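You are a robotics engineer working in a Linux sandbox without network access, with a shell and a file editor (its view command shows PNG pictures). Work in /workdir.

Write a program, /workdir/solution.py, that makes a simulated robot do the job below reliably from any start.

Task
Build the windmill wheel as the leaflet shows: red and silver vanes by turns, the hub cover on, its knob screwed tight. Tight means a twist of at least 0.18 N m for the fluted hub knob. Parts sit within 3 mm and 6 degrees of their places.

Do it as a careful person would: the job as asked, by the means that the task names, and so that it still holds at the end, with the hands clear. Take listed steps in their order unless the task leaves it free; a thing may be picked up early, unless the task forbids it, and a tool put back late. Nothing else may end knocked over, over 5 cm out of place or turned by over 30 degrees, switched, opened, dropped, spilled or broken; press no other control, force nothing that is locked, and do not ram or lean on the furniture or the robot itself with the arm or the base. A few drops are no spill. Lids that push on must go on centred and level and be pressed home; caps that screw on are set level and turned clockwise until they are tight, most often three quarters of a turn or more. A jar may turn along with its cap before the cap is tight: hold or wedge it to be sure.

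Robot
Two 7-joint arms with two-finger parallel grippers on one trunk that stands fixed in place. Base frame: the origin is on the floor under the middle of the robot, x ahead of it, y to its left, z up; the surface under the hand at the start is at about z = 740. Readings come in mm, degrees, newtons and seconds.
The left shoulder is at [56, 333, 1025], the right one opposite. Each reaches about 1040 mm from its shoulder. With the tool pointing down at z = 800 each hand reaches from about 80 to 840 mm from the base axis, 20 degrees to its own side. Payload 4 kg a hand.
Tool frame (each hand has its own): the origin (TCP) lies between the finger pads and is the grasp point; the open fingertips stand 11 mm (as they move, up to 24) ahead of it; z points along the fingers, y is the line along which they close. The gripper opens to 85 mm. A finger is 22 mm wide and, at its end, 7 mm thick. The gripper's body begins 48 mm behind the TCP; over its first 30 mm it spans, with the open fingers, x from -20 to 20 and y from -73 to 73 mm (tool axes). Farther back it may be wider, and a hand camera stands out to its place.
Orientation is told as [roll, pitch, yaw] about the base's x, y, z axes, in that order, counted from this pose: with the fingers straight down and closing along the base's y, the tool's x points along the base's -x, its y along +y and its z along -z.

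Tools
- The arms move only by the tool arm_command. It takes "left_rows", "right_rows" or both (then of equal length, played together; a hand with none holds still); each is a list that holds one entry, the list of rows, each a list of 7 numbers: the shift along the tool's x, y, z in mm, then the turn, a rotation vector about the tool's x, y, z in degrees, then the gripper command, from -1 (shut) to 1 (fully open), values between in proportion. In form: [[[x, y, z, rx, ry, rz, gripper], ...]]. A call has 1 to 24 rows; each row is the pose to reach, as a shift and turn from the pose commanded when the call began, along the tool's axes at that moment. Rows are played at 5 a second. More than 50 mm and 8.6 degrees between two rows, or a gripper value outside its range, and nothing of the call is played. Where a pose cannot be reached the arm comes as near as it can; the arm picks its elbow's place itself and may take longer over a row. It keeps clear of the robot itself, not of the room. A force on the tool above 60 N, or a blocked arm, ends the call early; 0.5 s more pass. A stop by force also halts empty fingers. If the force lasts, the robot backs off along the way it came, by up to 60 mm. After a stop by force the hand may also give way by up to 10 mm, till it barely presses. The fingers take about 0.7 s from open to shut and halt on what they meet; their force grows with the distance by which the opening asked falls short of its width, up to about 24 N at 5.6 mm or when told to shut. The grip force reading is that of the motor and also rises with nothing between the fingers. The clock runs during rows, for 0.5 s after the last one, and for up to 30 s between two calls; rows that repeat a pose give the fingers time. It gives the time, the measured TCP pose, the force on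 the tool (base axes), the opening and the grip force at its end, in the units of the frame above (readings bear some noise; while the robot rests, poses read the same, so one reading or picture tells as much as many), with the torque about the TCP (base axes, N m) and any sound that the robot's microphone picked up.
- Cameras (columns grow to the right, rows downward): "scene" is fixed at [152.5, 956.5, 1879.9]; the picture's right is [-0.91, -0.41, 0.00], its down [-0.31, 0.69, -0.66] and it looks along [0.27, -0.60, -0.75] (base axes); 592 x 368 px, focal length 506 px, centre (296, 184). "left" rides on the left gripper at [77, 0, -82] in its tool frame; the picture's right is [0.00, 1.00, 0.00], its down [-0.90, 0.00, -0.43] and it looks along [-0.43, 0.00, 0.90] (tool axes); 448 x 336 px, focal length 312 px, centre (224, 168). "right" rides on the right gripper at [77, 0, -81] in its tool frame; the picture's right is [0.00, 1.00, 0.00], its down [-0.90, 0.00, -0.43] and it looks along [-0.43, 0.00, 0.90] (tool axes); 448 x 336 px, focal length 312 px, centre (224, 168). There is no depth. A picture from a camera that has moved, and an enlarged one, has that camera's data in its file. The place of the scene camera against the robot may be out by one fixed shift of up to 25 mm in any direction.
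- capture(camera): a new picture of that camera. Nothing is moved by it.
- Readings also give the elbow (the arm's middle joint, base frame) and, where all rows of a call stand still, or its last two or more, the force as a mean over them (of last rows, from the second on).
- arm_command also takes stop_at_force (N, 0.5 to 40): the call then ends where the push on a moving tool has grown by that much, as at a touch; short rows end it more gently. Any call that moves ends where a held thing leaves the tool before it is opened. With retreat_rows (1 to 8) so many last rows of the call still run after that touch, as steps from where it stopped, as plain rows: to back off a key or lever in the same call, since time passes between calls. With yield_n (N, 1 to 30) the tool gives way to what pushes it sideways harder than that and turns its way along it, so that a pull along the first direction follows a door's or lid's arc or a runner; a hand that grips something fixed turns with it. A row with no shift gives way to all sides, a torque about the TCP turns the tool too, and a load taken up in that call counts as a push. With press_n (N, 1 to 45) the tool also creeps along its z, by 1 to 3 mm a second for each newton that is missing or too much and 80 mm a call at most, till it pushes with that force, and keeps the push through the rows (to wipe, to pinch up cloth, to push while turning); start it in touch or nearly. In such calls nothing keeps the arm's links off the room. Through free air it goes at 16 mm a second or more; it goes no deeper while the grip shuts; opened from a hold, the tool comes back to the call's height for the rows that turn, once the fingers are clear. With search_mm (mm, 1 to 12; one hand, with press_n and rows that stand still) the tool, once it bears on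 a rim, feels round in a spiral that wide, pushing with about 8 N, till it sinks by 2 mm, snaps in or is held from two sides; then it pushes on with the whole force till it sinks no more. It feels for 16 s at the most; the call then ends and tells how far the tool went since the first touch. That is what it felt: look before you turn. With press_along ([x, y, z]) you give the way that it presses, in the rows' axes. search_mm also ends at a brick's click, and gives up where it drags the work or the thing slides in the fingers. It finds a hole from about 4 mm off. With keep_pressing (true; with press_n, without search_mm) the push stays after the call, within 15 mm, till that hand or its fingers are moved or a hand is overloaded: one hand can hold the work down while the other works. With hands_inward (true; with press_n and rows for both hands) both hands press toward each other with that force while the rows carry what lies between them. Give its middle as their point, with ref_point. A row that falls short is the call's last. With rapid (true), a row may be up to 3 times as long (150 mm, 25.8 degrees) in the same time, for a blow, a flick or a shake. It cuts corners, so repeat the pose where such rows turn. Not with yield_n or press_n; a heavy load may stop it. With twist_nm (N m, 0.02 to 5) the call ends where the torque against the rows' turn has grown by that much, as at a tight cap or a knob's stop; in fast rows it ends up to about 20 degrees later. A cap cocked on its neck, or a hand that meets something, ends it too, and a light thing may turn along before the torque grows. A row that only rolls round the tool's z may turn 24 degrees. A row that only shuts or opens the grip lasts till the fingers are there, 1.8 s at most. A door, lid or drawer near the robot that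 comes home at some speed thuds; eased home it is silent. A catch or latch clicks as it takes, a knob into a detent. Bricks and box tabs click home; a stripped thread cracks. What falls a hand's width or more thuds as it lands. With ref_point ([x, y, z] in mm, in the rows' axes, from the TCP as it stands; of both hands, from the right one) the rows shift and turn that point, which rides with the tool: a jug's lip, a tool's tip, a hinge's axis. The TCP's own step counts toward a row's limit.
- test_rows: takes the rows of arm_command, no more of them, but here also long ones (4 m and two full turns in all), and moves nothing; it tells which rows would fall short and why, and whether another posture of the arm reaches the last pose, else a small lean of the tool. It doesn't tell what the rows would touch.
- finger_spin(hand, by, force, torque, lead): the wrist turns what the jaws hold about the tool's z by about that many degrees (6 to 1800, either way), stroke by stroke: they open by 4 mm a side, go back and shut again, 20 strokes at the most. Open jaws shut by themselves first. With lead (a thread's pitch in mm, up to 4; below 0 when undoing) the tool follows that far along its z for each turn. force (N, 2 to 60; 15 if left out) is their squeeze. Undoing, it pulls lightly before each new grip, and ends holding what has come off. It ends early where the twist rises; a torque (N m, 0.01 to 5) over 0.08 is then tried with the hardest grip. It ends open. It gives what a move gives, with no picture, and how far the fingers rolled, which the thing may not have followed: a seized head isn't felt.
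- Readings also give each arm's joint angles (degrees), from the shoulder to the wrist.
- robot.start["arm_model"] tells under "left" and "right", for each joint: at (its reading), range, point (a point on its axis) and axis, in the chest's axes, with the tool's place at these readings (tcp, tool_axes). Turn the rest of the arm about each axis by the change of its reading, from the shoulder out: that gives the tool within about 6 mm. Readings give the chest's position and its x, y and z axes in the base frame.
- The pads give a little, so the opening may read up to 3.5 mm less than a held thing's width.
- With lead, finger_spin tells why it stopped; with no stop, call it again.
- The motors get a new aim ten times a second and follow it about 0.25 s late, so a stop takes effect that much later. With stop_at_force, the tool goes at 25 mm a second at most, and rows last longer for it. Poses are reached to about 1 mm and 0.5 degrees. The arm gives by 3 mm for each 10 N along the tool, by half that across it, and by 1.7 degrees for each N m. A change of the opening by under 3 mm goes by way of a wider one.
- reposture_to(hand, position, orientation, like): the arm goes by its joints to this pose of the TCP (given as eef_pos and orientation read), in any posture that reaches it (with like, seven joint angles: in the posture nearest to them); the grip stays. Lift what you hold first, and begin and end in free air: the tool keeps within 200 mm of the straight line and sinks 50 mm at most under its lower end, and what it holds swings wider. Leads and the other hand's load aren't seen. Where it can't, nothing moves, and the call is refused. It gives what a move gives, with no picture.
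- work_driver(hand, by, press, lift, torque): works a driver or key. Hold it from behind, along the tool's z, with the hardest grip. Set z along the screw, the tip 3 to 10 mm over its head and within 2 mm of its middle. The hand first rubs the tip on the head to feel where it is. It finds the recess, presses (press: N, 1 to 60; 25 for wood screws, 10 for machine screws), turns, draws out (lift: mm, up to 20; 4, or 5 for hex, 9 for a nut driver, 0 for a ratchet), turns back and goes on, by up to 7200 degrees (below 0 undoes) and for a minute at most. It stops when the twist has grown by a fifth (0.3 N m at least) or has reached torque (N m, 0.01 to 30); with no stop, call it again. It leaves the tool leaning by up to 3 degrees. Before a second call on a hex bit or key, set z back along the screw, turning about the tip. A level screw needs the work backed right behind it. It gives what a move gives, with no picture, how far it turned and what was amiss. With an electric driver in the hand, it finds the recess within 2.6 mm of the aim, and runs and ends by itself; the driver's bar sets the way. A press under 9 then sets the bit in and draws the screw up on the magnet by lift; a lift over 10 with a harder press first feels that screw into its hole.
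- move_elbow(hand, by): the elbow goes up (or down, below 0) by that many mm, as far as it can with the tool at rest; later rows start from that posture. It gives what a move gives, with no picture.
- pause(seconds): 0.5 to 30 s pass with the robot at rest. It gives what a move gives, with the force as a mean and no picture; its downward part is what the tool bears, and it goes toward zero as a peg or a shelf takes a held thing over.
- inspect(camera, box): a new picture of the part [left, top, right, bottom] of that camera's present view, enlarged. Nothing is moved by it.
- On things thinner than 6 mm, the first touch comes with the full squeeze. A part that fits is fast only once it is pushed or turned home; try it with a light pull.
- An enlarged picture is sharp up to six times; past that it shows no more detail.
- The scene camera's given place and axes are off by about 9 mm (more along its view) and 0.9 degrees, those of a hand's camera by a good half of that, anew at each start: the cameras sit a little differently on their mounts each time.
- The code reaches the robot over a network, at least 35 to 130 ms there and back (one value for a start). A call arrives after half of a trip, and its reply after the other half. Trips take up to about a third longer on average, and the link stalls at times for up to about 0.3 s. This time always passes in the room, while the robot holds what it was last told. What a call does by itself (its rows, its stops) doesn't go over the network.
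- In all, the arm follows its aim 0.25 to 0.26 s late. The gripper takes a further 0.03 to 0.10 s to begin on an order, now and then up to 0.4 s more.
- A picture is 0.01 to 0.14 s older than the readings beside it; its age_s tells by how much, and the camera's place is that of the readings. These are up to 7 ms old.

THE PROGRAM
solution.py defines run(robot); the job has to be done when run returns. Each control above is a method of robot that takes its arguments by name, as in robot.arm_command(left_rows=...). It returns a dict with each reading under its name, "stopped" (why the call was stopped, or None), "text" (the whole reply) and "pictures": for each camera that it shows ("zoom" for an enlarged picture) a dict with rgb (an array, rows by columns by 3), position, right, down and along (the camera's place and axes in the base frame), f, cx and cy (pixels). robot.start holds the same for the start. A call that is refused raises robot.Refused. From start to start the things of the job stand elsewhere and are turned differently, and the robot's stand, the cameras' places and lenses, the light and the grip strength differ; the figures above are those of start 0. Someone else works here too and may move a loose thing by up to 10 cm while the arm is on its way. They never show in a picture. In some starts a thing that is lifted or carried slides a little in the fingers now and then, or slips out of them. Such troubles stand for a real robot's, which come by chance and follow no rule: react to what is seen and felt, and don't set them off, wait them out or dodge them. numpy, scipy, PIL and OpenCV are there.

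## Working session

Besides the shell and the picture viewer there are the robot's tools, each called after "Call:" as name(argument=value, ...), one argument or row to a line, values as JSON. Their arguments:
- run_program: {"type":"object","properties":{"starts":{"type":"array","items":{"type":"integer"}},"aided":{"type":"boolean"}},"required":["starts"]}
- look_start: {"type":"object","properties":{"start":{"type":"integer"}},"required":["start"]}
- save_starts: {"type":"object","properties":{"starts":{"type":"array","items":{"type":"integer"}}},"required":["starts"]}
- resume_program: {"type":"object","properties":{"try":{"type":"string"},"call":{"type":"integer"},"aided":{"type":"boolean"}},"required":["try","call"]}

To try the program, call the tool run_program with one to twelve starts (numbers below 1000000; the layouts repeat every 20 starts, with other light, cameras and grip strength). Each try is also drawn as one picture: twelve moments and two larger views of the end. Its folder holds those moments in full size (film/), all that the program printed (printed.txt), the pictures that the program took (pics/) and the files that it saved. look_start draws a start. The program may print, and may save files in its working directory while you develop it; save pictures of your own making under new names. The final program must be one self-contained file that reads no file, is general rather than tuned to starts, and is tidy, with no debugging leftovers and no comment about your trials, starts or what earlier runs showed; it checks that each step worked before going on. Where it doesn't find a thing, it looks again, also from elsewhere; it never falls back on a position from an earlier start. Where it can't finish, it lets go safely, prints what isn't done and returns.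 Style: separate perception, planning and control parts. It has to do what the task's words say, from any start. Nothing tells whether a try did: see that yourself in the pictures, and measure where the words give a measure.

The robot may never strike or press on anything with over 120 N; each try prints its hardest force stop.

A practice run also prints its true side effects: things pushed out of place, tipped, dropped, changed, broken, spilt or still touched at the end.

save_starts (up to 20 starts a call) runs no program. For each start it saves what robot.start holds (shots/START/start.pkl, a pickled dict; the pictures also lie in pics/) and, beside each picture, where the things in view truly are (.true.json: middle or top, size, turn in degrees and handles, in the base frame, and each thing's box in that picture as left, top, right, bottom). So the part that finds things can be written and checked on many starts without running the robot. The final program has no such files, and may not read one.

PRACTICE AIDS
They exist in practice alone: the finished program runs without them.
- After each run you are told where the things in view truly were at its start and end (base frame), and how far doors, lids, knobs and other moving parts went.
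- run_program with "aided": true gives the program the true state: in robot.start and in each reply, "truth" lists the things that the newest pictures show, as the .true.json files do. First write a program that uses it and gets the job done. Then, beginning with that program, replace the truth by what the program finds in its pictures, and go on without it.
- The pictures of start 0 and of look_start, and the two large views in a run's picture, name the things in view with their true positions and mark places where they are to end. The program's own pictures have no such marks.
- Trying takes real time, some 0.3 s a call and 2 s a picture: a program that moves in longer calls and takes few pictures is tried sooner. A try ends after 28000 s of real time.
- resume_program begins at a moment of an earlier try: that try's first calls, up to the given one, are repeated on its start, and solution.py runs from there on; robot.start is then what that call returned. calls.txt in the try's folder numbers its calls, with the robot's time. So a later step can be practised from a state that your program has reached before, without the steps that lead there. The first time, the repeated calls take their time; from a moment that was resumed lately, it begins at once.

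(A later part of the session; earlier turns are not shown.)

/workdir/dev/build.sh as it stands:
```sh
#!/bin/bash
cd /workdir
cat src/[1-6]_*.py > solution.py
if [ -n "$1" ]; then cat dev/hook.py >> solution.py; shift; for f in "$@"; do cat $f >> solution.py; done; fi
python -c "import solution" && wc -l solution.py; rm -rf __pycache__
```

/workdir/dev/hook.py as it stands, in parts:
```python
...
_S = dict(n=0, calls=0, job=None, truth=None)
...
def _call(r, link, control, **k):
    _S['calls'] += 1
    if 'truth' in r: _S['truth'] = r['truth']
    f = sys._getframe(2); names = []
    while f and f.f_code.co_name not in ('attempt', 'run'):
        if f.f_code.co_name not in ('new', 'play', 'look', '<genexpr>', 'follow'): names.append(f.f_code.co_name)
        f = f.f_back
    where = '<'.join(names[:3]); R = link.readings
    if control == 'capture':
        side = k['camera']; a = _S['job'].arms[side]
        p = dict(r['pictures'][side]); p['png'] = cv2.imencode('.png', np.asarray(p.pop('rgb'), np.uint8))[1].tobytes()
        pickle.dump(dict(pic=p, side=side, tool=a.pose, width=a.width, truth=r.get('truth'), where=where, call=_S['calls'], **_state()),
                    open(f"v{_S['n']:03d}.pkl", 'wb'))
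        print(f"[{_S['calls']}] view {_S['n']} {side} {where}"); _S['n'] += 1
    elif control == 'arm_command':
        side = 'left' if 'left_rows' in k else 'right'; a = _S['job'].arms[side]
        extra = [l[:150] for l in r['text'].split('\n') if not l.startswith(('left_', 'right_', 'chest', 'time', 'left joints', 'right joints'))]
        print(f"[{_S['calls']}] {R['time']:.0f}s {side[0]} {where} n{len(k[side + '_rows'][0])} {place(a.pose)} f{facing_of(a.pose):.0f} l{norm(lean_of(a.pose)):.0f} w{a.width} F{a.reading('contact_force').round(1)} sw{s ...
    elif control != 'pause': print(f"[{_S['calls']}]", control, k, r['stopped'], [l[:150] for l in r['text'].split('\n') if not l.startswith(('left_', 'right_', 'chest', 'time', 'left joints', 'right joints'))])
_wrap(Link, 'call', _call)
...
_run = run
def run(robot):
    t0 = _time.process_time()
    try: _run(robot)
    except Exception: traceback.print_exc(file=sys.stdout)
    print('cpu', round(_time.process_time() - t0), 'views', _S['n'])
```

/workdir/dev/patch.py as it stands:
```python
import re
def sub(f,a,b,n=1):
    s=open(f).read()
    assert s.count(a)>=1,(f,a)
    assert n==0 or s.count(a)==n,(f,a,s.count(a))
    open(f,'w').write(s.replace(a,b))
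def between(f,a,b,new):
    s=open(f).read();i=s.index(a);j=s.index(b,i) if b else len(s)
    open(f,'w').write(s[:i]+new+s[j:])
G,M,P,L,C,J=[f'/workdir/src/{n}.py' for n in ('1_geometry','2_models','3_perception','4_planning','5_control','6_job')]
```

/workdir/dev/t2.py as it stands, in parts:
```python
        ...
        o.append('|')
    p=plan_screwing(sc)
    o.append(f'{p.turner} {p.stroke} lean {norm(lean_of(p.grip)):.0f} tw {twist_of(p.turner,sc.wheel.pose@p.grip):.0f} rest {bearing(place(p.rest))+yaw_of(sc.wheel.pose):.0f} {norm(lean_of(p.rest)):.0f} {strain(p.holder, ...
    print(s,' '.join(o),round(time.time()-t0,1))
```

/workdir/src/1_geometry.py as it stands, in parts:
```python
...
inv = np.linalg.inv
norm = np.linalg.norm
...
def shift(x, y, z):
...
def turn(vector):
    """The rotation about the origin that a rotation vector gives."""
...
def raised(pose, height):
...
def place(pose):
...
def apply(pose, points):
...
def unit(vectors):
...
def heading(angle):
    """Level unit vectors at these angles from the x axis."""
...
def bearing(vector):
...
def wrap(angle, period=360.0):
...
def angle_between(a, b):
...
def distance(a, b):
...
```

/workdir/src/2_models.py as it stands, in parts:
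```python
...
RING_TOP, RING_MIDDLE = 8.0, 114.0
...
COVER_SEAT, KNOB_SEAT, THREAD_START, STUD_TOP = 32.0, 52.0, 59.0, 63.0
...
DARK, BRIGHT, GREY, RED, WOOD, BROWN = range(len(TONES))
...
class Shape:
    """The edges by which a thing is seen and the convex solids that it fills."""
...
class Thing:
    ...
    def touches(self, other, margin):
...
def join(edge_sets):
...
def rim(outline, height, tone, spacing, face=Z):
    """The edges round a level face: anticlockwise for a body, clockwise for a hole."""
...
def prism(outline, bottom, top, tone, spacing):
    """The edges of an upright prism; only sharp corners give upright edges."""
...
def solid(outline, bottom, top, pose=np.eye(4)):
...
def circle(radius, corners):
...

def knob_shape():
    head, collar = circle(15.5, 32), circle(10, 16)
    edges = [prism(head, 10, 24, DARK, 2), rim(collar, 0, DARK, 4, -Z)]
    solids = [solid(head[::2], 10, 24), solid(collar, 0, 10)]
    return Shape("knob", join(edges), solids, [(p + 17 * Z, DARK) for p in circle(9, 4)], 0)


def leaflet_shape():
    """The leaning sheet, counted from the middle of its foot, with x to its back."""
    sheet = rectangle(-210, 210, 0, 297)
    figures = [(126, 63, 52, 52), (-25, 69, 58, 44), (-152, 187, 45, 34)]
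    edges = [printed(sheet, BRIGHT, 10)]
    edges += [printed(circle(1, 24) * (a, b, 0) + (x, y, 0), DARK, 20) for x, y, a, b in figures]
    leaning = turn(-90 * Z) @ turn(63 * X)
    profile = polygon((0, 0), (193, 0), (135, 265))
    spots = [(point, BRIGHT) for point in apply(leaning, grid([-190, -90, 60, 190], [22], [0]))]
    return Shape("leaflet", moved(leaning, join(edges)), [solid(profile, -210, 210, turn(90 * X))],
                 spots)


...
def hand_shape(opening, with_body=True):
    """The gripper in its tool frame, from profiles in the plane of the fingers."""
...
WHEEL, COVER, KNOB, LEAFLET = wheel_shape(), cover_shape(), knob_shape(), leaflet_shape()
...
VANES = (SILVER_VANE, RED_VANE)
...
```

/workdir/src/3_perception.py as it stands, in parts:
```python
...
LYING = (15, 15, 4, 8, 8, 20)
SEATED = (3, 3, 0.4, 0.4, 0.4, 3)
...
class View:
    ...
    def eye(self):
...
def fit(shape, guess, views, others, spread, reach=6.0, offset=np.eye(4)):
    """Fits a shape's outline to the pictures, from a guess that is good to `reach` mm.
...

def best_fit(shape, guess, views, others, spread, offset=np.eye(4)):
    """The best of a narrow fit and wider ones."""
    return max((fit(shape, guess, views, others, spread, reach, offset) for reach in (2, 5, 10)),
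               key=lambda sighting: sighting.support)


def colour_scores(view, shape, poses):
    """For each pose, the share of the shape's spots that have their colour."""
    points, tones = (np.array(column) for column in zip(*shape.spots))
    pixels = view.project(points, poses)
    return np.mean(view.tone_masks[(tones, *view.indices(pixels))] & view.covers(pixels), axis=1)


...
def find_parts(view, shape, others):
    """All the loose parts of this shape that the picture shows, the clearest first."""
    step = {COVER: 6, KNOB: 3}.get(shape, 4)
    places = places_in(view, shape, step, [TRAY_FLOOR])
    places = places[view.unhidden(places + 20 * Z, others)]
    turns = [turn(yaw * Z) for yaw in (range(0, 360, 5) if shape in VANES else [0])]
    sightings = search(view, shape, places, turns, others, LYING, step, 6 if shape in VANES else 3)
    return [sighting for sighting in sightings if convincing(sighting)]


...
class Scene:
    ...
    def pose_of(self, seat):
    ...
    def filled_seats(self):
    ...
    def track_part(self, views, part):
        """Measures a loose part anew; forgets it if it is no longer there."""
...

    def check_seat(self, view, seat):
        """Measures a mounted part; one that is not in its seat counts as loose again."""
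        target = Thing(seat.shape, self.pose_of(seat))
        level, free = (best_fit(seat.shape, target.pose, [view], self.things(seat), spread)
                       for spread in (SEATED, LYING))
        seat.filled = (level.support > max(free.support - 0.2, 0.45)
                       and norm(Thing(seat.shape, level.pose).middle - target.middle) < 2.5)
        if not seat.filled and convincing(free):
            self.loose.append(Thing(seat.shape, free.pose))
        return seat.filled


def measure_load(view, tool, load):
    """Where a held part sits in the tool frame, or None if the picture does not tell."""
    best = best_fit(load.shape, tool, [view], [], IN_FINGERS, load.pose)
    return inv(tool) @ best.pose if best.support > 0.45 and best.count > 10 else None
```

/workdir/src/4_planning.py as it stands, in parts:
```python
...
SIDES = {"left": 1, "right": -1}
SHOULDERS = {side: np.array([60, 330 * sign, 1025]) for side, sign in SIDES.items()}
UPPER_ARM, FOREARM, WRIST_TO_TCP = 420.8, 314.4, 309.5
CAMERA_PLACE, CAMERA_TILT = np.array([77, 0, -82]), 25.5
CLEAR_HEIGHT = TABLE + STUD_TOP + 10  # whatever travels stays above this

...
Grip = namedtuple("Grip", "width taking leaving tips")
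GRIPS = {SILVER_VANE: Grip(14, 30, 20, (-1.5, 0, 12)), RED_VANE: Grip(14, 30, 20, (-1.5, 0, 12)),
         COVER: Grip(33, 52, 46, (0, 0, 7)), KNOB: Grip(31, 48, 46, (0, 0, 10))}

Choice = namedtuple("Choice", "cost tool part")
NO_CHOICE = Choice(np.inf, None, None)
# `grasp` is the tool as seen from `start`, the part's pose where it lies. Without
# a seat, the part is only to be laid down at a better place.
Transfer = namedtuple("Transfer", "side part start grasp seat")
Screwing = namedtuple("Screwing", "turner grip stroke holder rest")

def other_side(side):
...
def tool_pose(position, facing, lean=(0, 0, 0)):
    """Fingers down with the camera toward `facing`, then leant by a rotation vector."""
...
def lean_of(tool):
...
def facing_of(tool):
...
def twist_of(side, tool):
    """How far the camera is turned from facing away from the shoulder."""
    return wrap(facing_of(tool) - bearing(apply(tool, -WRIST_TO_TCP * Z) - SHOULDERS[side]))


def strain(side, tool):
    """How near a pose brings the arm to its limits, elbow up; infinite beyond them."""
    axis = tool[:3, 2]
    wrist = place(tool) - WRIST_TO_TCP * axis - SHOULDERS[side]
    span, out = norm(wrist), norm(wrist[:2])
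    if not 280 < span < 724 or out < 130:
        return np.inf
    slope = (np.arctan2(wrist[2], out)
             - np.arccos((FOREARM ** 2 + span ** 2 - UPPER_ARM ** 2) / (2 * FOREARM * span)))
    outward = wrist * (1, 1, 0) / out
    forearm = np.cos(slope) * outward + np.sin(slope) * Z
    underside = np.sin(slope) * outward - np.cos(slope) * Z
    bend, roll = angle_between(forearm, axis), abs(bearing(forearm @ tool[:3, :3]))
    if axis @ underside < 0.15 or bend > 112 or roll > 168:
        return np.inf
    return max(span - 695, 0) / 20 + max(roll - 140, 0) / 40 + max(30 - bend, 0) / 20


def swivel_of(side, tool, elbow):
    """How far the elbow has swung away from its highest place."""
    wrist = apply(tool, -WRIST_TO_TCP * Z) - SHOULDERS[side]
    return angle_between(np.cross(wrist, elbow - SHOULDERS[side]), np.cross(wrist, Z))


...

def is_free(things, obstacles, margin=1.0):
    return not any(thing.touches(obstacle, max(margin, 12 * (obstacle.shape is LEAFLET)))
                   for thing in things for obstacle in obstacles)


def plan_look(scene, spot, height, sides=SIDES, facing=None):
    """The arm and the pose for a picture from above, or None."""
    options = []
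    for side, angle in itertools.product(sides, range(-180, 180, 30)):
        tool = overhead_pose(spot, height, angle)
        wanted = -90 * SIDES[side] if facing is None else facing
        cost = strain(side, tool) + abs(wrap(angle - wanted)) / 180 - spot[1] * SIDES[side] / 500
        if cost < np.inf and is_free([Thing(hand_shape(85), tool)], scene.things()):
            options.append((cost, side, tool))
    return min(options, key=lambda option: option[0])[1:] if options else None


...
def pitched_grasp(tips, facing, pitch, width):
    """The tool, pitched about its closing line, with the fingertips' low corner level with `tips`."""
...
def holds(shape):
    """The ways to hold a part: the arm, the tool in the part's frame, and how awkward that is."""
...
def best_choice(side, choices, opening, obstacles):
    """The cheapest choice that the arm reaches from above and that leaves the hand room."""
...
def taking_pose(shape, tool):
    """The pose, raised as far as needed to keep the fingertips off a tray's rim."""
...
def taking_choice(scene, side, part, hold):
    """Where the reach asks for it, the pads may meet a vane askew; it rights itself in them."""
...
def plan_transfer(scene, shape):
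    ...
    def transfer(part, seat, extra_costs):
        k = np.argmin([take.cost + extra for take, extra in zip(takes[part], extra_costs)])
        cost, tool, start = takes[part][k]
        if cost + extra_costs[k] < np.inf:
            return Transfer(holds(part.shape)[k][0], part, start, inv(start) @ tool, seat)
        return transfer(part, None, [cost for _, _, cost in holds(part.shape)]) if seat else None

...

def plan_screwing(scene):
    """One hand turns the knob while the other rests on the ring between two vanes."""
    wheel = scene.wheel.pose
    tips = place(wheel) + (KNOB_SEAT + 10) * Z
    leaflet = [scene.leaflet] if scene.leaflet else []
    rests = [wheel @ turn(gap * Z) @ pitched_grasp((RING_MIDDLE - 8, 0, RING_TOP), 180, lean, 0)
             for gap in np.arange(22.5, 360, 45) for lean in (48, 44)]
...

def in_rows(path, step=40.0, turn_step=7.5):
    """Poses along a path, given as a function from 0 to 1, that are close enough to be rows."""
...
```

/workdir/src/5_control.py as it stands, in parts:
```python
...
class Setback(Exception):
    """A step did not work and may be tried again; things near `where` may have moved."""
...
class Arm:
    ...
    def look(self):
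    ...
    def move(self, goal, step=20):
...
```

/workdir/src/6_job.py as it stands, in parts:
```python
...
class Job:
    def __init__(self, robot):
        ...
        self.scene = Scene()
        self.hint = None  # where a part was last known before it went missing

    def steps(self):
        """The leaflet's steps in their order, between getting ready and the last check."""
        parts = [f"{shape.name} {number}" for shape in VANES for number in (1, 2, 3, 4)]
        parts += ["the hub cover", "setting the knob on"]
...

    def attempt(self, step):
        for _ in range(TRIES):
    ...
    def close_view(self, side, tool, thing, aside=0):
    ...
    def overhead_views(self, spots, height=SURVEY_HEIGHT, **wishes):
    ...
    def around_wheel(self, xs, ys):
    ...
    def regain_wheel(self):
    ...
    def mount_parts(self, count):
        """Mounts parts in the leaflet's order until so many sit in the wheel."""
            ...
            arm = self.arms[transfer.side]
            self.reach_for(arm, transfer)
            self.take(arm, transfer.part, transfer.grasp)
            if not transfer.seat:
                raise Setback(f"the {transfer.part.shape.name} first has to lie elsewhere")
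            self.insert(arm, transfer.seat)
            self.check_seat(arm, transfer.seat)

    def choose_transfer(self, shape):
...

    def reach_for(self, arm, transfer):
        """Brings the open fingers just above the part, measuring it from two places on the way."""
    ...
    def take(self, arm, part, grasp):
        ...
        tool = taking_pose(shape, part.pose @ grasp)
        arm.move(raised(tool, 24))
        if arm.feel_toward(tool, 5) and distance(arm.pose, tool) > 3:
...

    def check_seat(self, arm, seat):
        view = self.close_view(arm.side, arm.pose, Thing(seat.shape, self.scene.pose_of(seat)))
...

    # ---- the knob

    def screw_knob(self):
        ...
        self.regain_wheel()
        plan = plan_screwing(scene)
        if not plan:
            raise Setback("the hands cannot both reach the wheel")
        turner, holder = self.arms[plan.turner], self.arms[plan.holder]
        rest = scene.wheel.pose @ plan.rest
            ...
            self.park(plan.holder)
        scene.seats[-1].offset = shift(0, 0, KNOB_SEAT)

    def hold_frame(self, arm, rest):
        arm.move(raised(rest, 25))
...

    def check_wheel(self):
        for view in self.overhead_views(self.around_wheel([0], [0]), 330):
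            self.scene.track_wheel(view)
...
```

```bash
cd /workdir && sed -n '/view 50 left/,$p' runs/011_start12/printed.txt | head -50 | sed -E 's/ +/ /g' | cut -c1-260; grep -E "w3[0-3]" runs/008_start4/printed.txt | sed -E 's/ +/ /g' | cut -c1-150 | tail -30
```

```text
[203] view 50 left view_from<close_view<reach_for
 FIT track_part 0.76/64 knob [753.9 132.2 747.2] yaw -43.6 tilt 3.0 ERR [-2.5 0.5 3.2] dyaw 0.0 true tilt 0
[204] 398s l move<reach_for<mount_parts n4 [748.5 141.9 817.4] f-43 l23 w64.3 F[-0.1 -0.2 -0.3] sw13 q[ 3 57 -13 64 -7 42 39]
[205] view 51 left reach_for<mount_parts
 FIT track_part 0.61/64 knob [754.8 131.4 744.4] yaw -43.8 tilt 4.0 ERR [-1.8 0.1 0.4] dyaw 0.0 true tilt 0
[206] 400s l move<take<mount_parts n2 [751. 139.5 804.1] f-43 l25 w48.5 F[ 0.3 -0.4 -0.7] sw14 q[ 1 58 -15 66 -8 39 41]
[207] 402s l feel_toward<take<mount_parts n7 [752.8 139.9 779.4] f-43 l25 w48.5 F[-0.1 0.8 -0.3] sw15 q[ 1 60 -15 66 -8 37 42]
[208] 403s l set_opening<take<mount_parts n1 [752.8 139.9 779.7] f-43 l25 w32.0 F[ 0.7 -0.5 0.1] sw15 q[ 1 60 -15 66 -8 37 42]
[209] 405s l move<rise<take n7 [751.3 140. 848.6] f-43 l25 w32.0 F[ 0. 0.1 -0.1] sw14 q[ 1 55 -15 64 -8 44 40]
[210] 407s l travel<send<line_up n7 [709.6 -85.5 848.3] f-25 l24 w32.0 F[-1.3 -0.2 -1. ] sw6 q[37 58 8 55 -4 44 -7]
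[211] view 52 left line_up<insert<mount_parts
 FIT measure_load 0.51/50 knob [717. -89.3 813. ] yaw -24.8 tilt 2.4 ERR [-1.4 -0.1 1. ] dyaw 0.0 true tilt 5
 WHEEL True wheel frame [716.4 -84.2 740. ] yaw -2.4 tilt 0.0 ERR [-1.6 0.8 0.4] dyaw -0.4 true tilt 0 (0.94, 112)
 HOME [710.27 -80.98 834.58]
[212] 408s l move<insert<mount_parts n2 [712.7 -79.5 847.7] f-25 l22 w32.0 F[-0.3 -0.5 0. ] sw4 q[36 59 7 52 -4 48 -6]
[213] 409s l feel_toward<insert<mount_parts n3 [710.3 -80.3 843.3] f-25 l22 w32.0 F[ 0.5 0.7 -0.2] sw6 q[36 59 8 52 -4 48 -7]
[214] 411s l feel_toward<insert<mount_parts n7 [710.1 -78.9 839.9] f-25 l22 w32.0 F[-0.2 0. 1.1] sw6 q[36 59 8 52 -4 48 -7] stopped in row 5 (left hand): the force on the tool changed by as much as was asked; the commanded pose now lies on the row's line, as f
[215] 416s l press<insert<mount_parts n10 [707.6 -82.3 834.5] f-25 l22 w32.0 F[ 1.6 -2. 1.2] sw6 q[37 59 7 54 -4 46 -7] the left tool went since the first touch: [-3.1, -3.2, -5.2] stopped in row 10 (left hand): it sank and bears again, or is held from two sid
[216] 418s l set_opening<let_go<insert n1 [707.6 -82.3 834.3] f-25 l22 w45.5 F[0.4 0.4 0.9] sw6 q[37 59 7 54 -4 46 -7]
[217] 419s l move<rise<insert n3 [707.8 -81.5 852.7] f-25 l22 w45.5 F[-0.1 0.1 0.6] sw3 q[36 58 7 52 -4 48 -7]
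[218] 420s l travel<send<view_from n3 [676.7 -67.7 874.3] f-25 l22 w85.3 F[ 0.6 0.1 -0.3] sw4 q[38 52 7 62 -3 44 -7]
[219] view 53 left view_from<close_view<check_seat
 WHEEL True wheel frame [712.8 -84.7 740. ] yaw -2.2 tilt 0.0 ERR [-2.2 0.3 0.4] dyaw -0.2 true tilt 0 (0.83, 217)
 FIT <genexpr> 0.64/64 knob [713. -85. 799.2] yaw -4.1 tilt 0.0 ERR [-2. 0. 0.2] dyaw 0.0 true tilt 0
 FIT <genexpr> 0.66/64 knob [713. -85.1 801.7] yaw -12.4 tilt 0.5 ERR [-2.1 0. 2.7] dyaw 0.0 true tilt 0
[220] 425s l travel<park<send n18 [403.1 520.5 958.7] f-0 l0 w0.0 F[ 0.1 -0.2 -0.7] sw4 q[-18 17 14 104 -5 60 34]
[221] 429s r travel<send<screw_knob n17 [715.3 -82.7 875.1] f90 l0 w59.8 F[-0.5 -0.4 0.7] sw24 q[ 17 68 -21 23 19 90 65]
[222] view 54 right wheel_now<screw_knob
 WHEEL True wheel frame [715.4 -85.3 740. ] yaw -2.1 tilt 0.0 ERR [ 0.4 -0.3 0.4] dyaw -0.1 true tilt 0 (0.82, 131)
[223] 433s l travel<screw_knob n19 [ 545.6 -123.9 870.3] f18 l43 w0.0 F[ 0.2 -0.7 -1.3] sw19 q[ 73 55 25 71 28 52 -94] left hand out of reach, approached as far as the arm can: row 18 (row 18: the arm would meet the other arm; short by 23.0 mm and 3.0 degrees)
Setback: the left hand fell short of its aim
[224] 438s l travel<park<send n18 [400.6 520.8 963.5] f0 l0 w0.0 F[ 0.6 -0.3 -0.3] sw5 q[-16 16 16 104 -5 61 35]
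[225] 439s r travel<send<screw_knob n2 [714.2 -85.4 874.2] f90 l0 w59.8 F[ 1.2 0.2 -0.4] sw24 q[ 17 67 -21 26 19 88 64]
[226] view 55 right wheel_now<screw_knob
 WHEEL True wheel frame [715. -85.2 740. ] yaw -2.1 tilt 0.0 ERR [-0. -0.2 0.4] dyaw -0.1 true tilt 0 (0.84, 128)
[227] 443s l travel<screw_knob n19 [ 549.4 -133.1 871.1] f19 l44 w0.0 F[ 0. -0.9 -0.4] sw19 q[ 73 56 25 68 28 54 -96] left hand out of reach, approached as far as the arm can: row 18 (row 18: the arm would meet the other arm; short by 12.0 mm and 2.0 degrees)
Setback: the left hand fell short of its aim
[228] 448s l travel<park<send n18 [400.8 521. 960. ] f0 l0 w0.0 F[-0.6 -0.2 -0.4] sw4 q[-19 17 14 104 -5 60 34]
[229] 449s r travel<send<screw_knob n2 [715.4 -85.8 875.7] f90 l0 w59.8 F[-0.6 0.6 -0.8] sw24 q[ 17 67 -20 25 19 89 65]
[230] view 56 right wheel_now<screw_knob
 WHEEL True wheel frame [715.1 -85.1 740. ] yaw -2.0 tilt 0.0 ERR [ 0.1 -0.1 0.4] dyaw -0.0 true tilt 0 (0.83, 131)
[231] 453s l travel<screw_knob n19 [ 553.6 -129.7 869.4] f19 l43 w0.0 F[0.5 0.1 0.3] sw20 q[ 73 57 26 68 27 52 -94] left hand out of reach, approached as far as the arm can: row 18 (row 18: the arm would meet the other arm; short by 16.0 mm and 2.0 degrees)
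Setback: the left hand fell short of its aim
[232] 458s l travel<park<send n18 [399.7 516.5 957.8] f0 l0 w0.0 F[ 0.4 0.2 -0.1] sw4 q[-17 16 15 105 -5 59 34]
[233] 459s r travel<send<screw_knob n2 [715. -87. 875.3] f90 l0 w59.8 F[ 0.7 -0.1 -0.3] sw23 q[ 16 67 -20 26 19 88 65]
[234] view 57 right wheel_now<screw_knob
 WHEEL True wheel frame [714.9 -85.1 740. ] yaw -2.1 tilt 0.0 ERR [-0.1 -0.1 0.4] dyaw -0.1 true tilt 0 (0.85, 127)
[235] 464s l travel<screw_knob n19 [ 546.6 -134.8 873. ] f19 l44 w0.0 F[-0.4 -0.3 -0.7] sw18 q[ 73 56 24 68 29 54 -97] left hand out of reach, approached as far as the arm can: row 18 (row 18: the arm would meet the other arm; short by 7.0 mm and 1.0 degrees)
Setback: the left hand fell short of its aim
[236] 468s l travel<park<send n18 [403.4 519.1 959.7] f0 l0 w0.0 F[ 0. -0.4 0.1] sw4 q[-18 17 14 104 -5 60 34]
```

```bash
cd /workdir && cp -r src bak/src_012 && python - <<'E'
exec(open('dev/patch.py').read())
between(M,'def knob_shape','def leaflet_shape','''def knob_shape():
    angles = np.arange(48) * 7.5
    head = heading(angles) * (15.9 + 0.7 * np.cos(np.radians(8 * angles)))[:, None]
    collar = circle(10, 16)
    edges = [prism(head, 11.5, 23, DARK, 2), rim(collar, 0, DARK, 4, -Z)]
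    solids = [solid(circle(15.4, 16), 11.5, 23), solid(collar, 0, 11.5)]
    return Shape("knob", join(edges), solids, [(p + 17 * Z, DARK) for p in circle(9, 4)], 45)


''')
between(P,'def best_fit','def colour_scores','''def best_fit(shape, guess, views, others, spread, offset=np.eye(4)):
    """The best of a narrow fit and wider ones; the knob's flutes may stand any way."""
    offsets = [offset @ turn(yaw * Z) for yaw in ((0, 15, -15) if shape is KNOB else (0,))]
    return max((fit(shape, guess, views, others, spread, reach, start)
                for reach in (2, 5, 10) for start in offsets), key=lambda found: found.support)


''')
sub(P,'''    turns = [turn(yaw * Z) for yaw in (range(0, 360, 5) if shape in VANES else [0])]
''','''    turns = [turn(yaw * Z) for yaw in (range(0, 360, 5) if shape in VANES else [0])]
''')
sub(L,'KNOB: Grip(31, 48','KNOB: Grip(32, 48')
between(L,'def strain','def swivel_of','''def wrist_of(side, tool):
    """Where the wrist is, counted from the shoulder."""
    return apply(tool, -WRIST_TO_TCP * Z) - SHOULDERS[side]


def forearm_axes(wrist):
    """The directions along the forearm and to its underside, with the elbow up."""
    span, outward = norm(wrist), unit(wrist * (1, 1, 0))
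    cosine = (FOREARM ** 2 + span ** 2 - UPPER_ARM ** 2) / (2 * FOREARM * span)
    slope = np.arcsin(wrist[2] / span) - np.arccos(np.clip(cosine, -1, 1))
    return np.cos(slope) * outward + np.sin(slope) * Z, np.sin(slope) * outward - np.cos(slope) * Z


def arm_line(side, tool):
    """Points along the arm from the shoulder to the gripper, with the elbow up."""
    wrist = wrist_of(side, tool)
    joints = [0 * Z, wrist - FOREARM * forearm_axes(wrist)[0], wrist, wrist + 150 * tool[:3, 2]]
    return SHOULDERS[side] + np.linspace(joints[:-1], joints[1:], 10).reshape(-1, 3)


def strain(side, tool):
    """How near a pose brings the arm to its limits, elbow up; infinite beyond them."""
    axis, wrist = tool[:3, 2], wrist_of(side, tool)
    span = norm(wrist)
    if not 280 < span < 724 or norm(wrist[:2]) < 130:
        return np.inf
    forearm, underside = forearm_axes(wrist)
    bend, roll = angle_between(forearm, axis), abs(bearing(forearm @ tool[:3, :3]))
    if axis @ underside < 0.15 or bend > 112 or roll > 168:
        return np.inf
    return max(span - 695, 0) / 20 + max(roll - 140, 0) / 40 + max(30 - bend, 0) / 20


''')
sub(L,'''    return wrap(facing_of(tool) - bearing(apply(tool, -WRIST_TO_TCP * Z) - SHOULDERS[side]))''','''    return wrap(facing_of(tool) - bearing(wrist_of(side, tool)))''')
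sub(L,'''    wrist = apply(tool, -WRIST_TO_TCP * Z) - SHOULDERS[side]
    return angle''','''    wrist = wrist_of(side, tool)
    return angle''')
between(L,'# `grasp` is the tool','Screwing =','''# `hold` is the tool in the part's frame. Without a seat, the part is only to be
# laid down at a better place.
Transfer = namedtuple("Transfer", "side part hold seat")
# `grip` and `rest` are the two tools in the wheel's frame.
''')
sub(L,'''        cost, tool, start = takes[part][k]
        if cost + extra_costs[k] < np.inf:
            return Transfer(holds(part.shape)[k][0], part, start, inv(start) @ tool, seat)
''','''        side, hold, _ = holds(part.shape)[k]
        if takes[part][k].cost + extra_costs[k] < np.inf:
            return Transfer(side, part, hold, seat)
''')
between(L,'def plan_screwing','def in_rows','''def ring_rests():
    """Tool poses in the wheel's frame with the shut fingertips on the ring between two vanes."""
    for facing, lean in itertools.product((0, 90, 180, 270), (18, 26, 36, 46)):
        tool = tool_pose((0, 0, 0), facing, lean * Y)
        tips = Thing(hand_shape(0, False), tool).points
        lowest = tips[tips[:, 2] < tips[:, 2].min() + 0.1].mean(0)
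        for gap in np.arange(22.5, 360, 45):
            yield turn(gap * Z) @ shift(*((RING_MIDDLE, 0, RING_TOP) - lowest)) @ tool


def knob_sweeps():
    """Ways to turn the knob: how awkward each is, its stroke, and its poses in the wheel's frame."""
    tips = np.add(GRIPS[KNOB].tips, KNOB_SEAT * Z)
    for pitch, stroke in itertools.product((0, 12, 24, 36), (135, 90, 45)):
        for facing in range(0, 360, 15):
            grip = pitched_grasp(tips, facing, pitch, GRIPS[KNOB].width)
            yield pitch / 8 + 270 / stroke, stroke, [turn(-angle * Z) @ grip for angle in
                                                     np.arange(0, stroke + 1, 22.5)]


def plan_screwing(scene, failed):
    """One hand turns the knob while the other rests on the ring, unlike in the failed plans."""
    wheel, options = scene.wheel.pose, []
    for turner, (cost, stroke, sweep) in itertools.product(SIDES, knob_sweeps()):
        sweep = wheel @ sweep
        cost += (abs(twist_of(turner, sweep[len(sweep) // 2])) / 90
                 + max(strain(turner, raised(tool, lift)) for tool in sweep for lift in (0, 50))
                 + sum((plan.turner, plan.stroke) == (turner, stroke) for plan in failed))
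        options += [(cost, turner, stroke, sweep)] if cost < np.inf else []
    rests = [Choice(norm(lean_of(rest)) / 40 + sum(distance(rest, plan.rest) < 30 for plan in failed),
                    wheel @ rest, None) for rest in ring_rests()]
    for _, turner, stroke, sweep in sorted(options, key=lambda option: option[0]):
        holder = other_side(turner)
        hands = [Thing(hand_shape(GRIPS[KNOB].leaving + 14), tool)
                 for tool in (*sweep, raised(sweep[0], 50))]
        arm = KDTree(np.vstack([arm_line(turner, hand.pose) for hand in hands]))
        apart = [rest._replace(cost=rest.cost + SIDES[turner] * (rest.tool - wheel)[1, 3] / 100)
                 for rest in rests if arm.query(arm_line(holder, rest.tool))[0].min() > ARM_GAP]
        rest = best_choice(holder, apart, 0, [*hands, *scene.things(scene.wheel)])
        if rest is not NO_CHOICE and is_free(hands, scene.things(scene.seats[-1])):
            return Screwing(turner, inv(wheel) @ sweep[0], stroke, holder, inv(wheel) @ rest.tool)
    return None


''')
sub(L,'CLEAR_HEIGHT = ','ARM_GAP = 160  # between the middle lines of the two arms\nCLEAR_HEIGHT = ')
between(L,'def is_free','def plan_look','''def is_free(things, obstacles, margin=1.0):
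    """Whether nothing touches; the leaflet and the other hand are given a wider berth."""
    return not any(thing.touches(other, 12 if other.shape.name in ("leaflet", "hand") else margin)
                   for thing in things for other in obstacles)


''')
sub(J,'''            self.reach_for(arm, transfer)
            self.take(arm, transfer.part, transfer.grasp)
''','''            self.take(arm, transfer.part, self.reach_for(arm, transfer.part, transfer.hold))
''')
between(J,'    def reach_for','        arm.move(raised(tool, 24))','''    def reach_for(self, arm, part, hold):
        """Measures the part from two places on the way to it. Returns the pose that grips it."""
        def grasp(*views):
            if views and not self.scene.track_part(views, part):
                raise Setback(f"the {part.shape.name} does not lie where it was seen before")
            choice = taking_choice(self.scene, arm.side, part, hold)
            if choice is NO_CHOICE:
                raise Setback(f"the {part.shape.name} cannot be gripped as planned")
            return choice.tool

        self.hint = part.middle
        first = self.close_view(arm.side, grasp(), part, aside=35)
        arm.opening = GRIPS[part.shape].taking + 16
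        arm.move(raised(grasp(first), 32))
        return taking_pose(part.shape, grasp(first, arm.look()))

    def take(self, arm, part, tool):
        shape, grip = part.shape, GRIPS[part.shape]
        arm.opening = grip.taking
''')
sub(J,'''        plan = plan_screwing(scene)
        if not plan:
            raise Setback("the hands cannot both reach the wheel")
''','''        plan = plan_screwing(scene, self.screwing_plans)
        if not plan:
            raise Setback("the hands cannot both reach the wheel")
        self.screwing_plans.append(plan)
''')
sub(J,'''went missing
''','''went missing
        self.screwing_plans = []  # those tried so far
''')
E
sed -i 's/t\.grasp/t.hold/g; s/plan_screwing(sc)/plan_screwing(sc,[])/; s/ {strain(p.holder/ face {facing_of(p.rest)-bearing(place(p.rest)):.0f} {strain(p.holder/' dev/t2.py && python dev/t2.py
```

```text
0 cal33 onw0 l l[ 0 20] r l | r l l r | r | l | left 135 lean 0 tw 67 rest -61 36 face 90 0.0 2.7
1 cal33 onw0 l l[ 0 10] l r | l l r l | r | l | right 135 lean 0 tw 66 rest 68 36 face -90 0.0 3.1
2 cal33 onw0 l l l r | l r l r | r | l | left 135 lean 0 tw 63 rest -63 36 face 90 0.0 2.9
3 cal33 onw0 l[  0 -20] l[ 0 10] l[ 0 10] r | r[  0 -10] r l[  0 -20] r | r | l[  0 -12] | right 135 lean 0 tw 75 rest 164 18 face -90 0.1 2.6
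4 cal33 onw0 l l l r | l r l r | r | l | right 135 lean 0 tw 67 rest 97 36 face -90 0.0 3.0
5 cal33 onw0 l l r l[  0 -10] | l r l r | r | l | left 135 lean 0 tw 63 rest -97 36 face 90 0.0 2.6
6 cal33 onw0 l l l r | l l[ 0 10] l r | r | l | left 135 lean 0 tw 63 rest -66 36 face 90 0.0 3.0
7 cal33 onw0 l l l r | l r l r | r | l[  0 -12] | right 135 lean 0 tw 66 rest 78 36 face -90 0.0 3.0
8 cal33 onw0 l l r[ 0 10] l | l r l r[ 0 10] | r | l | left 135 lean 0 tw 70 rest -66 36 face 90 0.0 3.2
9 cal33 onw0 l[  0 -10] l l[ 0 10] r | r[  0 -10] r l[ 0 10] r | r | l[  0 -12] | right 135 lean 0 tw 62 rest 110 36 face -90 0.0 2.7
10 cal33 onw0 l r l r | r l l r[ 0 10] | r | l | left 135 lean 0 tw 67 rest -69 36 face 90 0.0 3.5
11 cal33 onw0 l[ 0 20] r[  0 -20] r[ 0 10] l[ 0 10] | r[  0 -10] r l[  0 -20] r | r[  0 -12] | l[  0 -36] | right 135 lean 0 tw 69 rest 113 36 face -90 0.0 2.3
12 cal33 onw0 r[  0 -20] l[  0 -28] r[ 0 10] l[ 0 10] | r[  0 -10] l[  0 -20] r r[ 0 10] | r[  0 -12] | l[  0 -24] | right 135 lean 0 tw 66 rest 110 36 face -90 0.0 2.6
13 cal33 onw0 l[ 0 10] r l[ 0 10] l[  0 -20] | l[ 0 10] r l r | r[  0 -12] | l[  0 -24] | right 135 lean 0 tw 61 rest 105 36 face -90 0.0 2.4
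14 cal33 onw0 l[ 0 10] l l r | r r l r | r | l | left 135 lean 0 tw 65 rest -97 36 face 90 0.0 3.3
15 cal33 onw0 l l r l[ 0 10] | l l l r | r | l | right 135 lean 0 tw 66 rest 69 36 face -90 0.0 2.9
16 cal33 onw0 l l l r | l r l r | r | l[  0 -12] | left 135 lean 0 tw 67 rest -60 36 face 90 0.0 3.2
17 cal33 onw0 l l l r | r l r l | r | l | left 135 lean 0 tw 61 rest -68 36 face 90 0.0 3.0
18 cal33 onw0 l l l r | l l r l | r | l | right 135 lean 0 tw 68 rest 105 36 face -270 0.0 3.1
19 cal33 onw0 l l r l | l[ 0 10] r l l | r | l | left 135 lean 0 tw 67 rest -70 36 face 90 0.0 3.0
```

```bash
cd /workdir && python - <<'E'
exec(open('dev/patch.py').read())
between(P,'    def check_seat','def measure_load','''    def shows_seated(self, view, seat):
        """Whether the picture shows the seat's part level and in its place."""
        target = Thing(seat.shape, self.pose_of(seat))
        level, free = (best_fit(seat.shape, target.pose, [view], self.things(seat), spread)
                       for spread in (SEATED, LYING))
        return (level.support > max(free.support - 0.2, 0.45)
                and norm(Thing(seat.shape, level.pose).middle - target.middle) < 2.5)


''')
between(J,'        parts = [f"{shape.name}','    def attempt','''        vanes = [f"{shape.name} {number}" for shape in VANES for number in (1, 2, 3, 4)]
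        return [("finding the wheel frame", self.find_frame),
                *((f"setting up the {side} camera", partial(self.set_up_camera, side))
                  for side in SIDES),
                ("finding the parts", self.survey),
                *((name, partial(self.mount_parts, count)) for count, name in enumerate(vanes, 1)),
                ("checking the vanes", self.check_vanes),
                ("the hub cover", partial(self.mount_parts, 9)),
                ("setting the knob on", partial(self.mount_parts, 10)),
                ("screwing the knob tight", self.screw_knob),
                ("the last check", self.check_wheel)]

''')
sub(J,'''            self.check_seat(arm, transfer.seat)
''','''            seated = Thing(transfer.seat.shape, self.scene.pose_of(transfer.seat))
            self.check_seats([transfer.seat], self.close_view(arm.side, arm.pose, seated))
''')
between(J,'    def check_seat(self, arm','    # ---- the knob','''    # ---- checking

    def wheel_views(self, *taken):
        """Pictures in which the wheel is measured: first those at hand, then new ones."""
        yield from filter(self.scene.track_wheel, taken)
        for aside in (0, 70, -70):
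            self.regain_wheel()
            views = self.overhead_views(self.around_wheel([-15], [aside]), 360)
            yield from filter(self.scene.track_wheel, views)

    def misplaced(self, seats, *taken):
        """The seats whose parts no picture shows in place."""
        for view in self.wheel_views(*taken):
            seats = [seat for seat in seats if not self.scene.shows_seated(view, seat)]
            if not seats:
                break
        return seats

    def check_seats(self, seats, *taken):
        """Has every part that is not in its seat mounted anew."""
        for seat in (wrong := self.misplaced(seats, *taken)):
            seat.filled = False
        if wrong:
            where = place(self.scene.pose_of(wrong[0]))
            raise Setback(f"a {wrong[0].shape.name} does not sit right", where)

    def check_vanes(self):
        self.mount_parts(8)
        self.check_seats(self.scene.filled_seats())

    def check_wheel(self):
        if wrong := self.misplaced(self.scene.seats):
            raise Setback("not seen in place: " + ", ".join(seat.shape.name for seat in wrong))

''')
between(J,'''    def check_wheel(self):
        for view in self.overhead''','def run(robot)','\n')
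sub(J,'''        scene.seats[-1].offset = shift(0, 0, KNOB_SEAT)
''','''        scene.seats[-1].offset = shift(0, 0, KNOB_SEAT)
        self.misplaced(scene.seats[-1:], turner.look())
''')
sub('dev/hook.py',"    elif control != 'pause':","""    elif control == 'pause' and not _S.get('paused'): _S['paused'] = 1; print(r['text'], r.keys())
    elif control != 'pause':""")
E
dev/build.sh dev
```

```text
1747 solution.py
```

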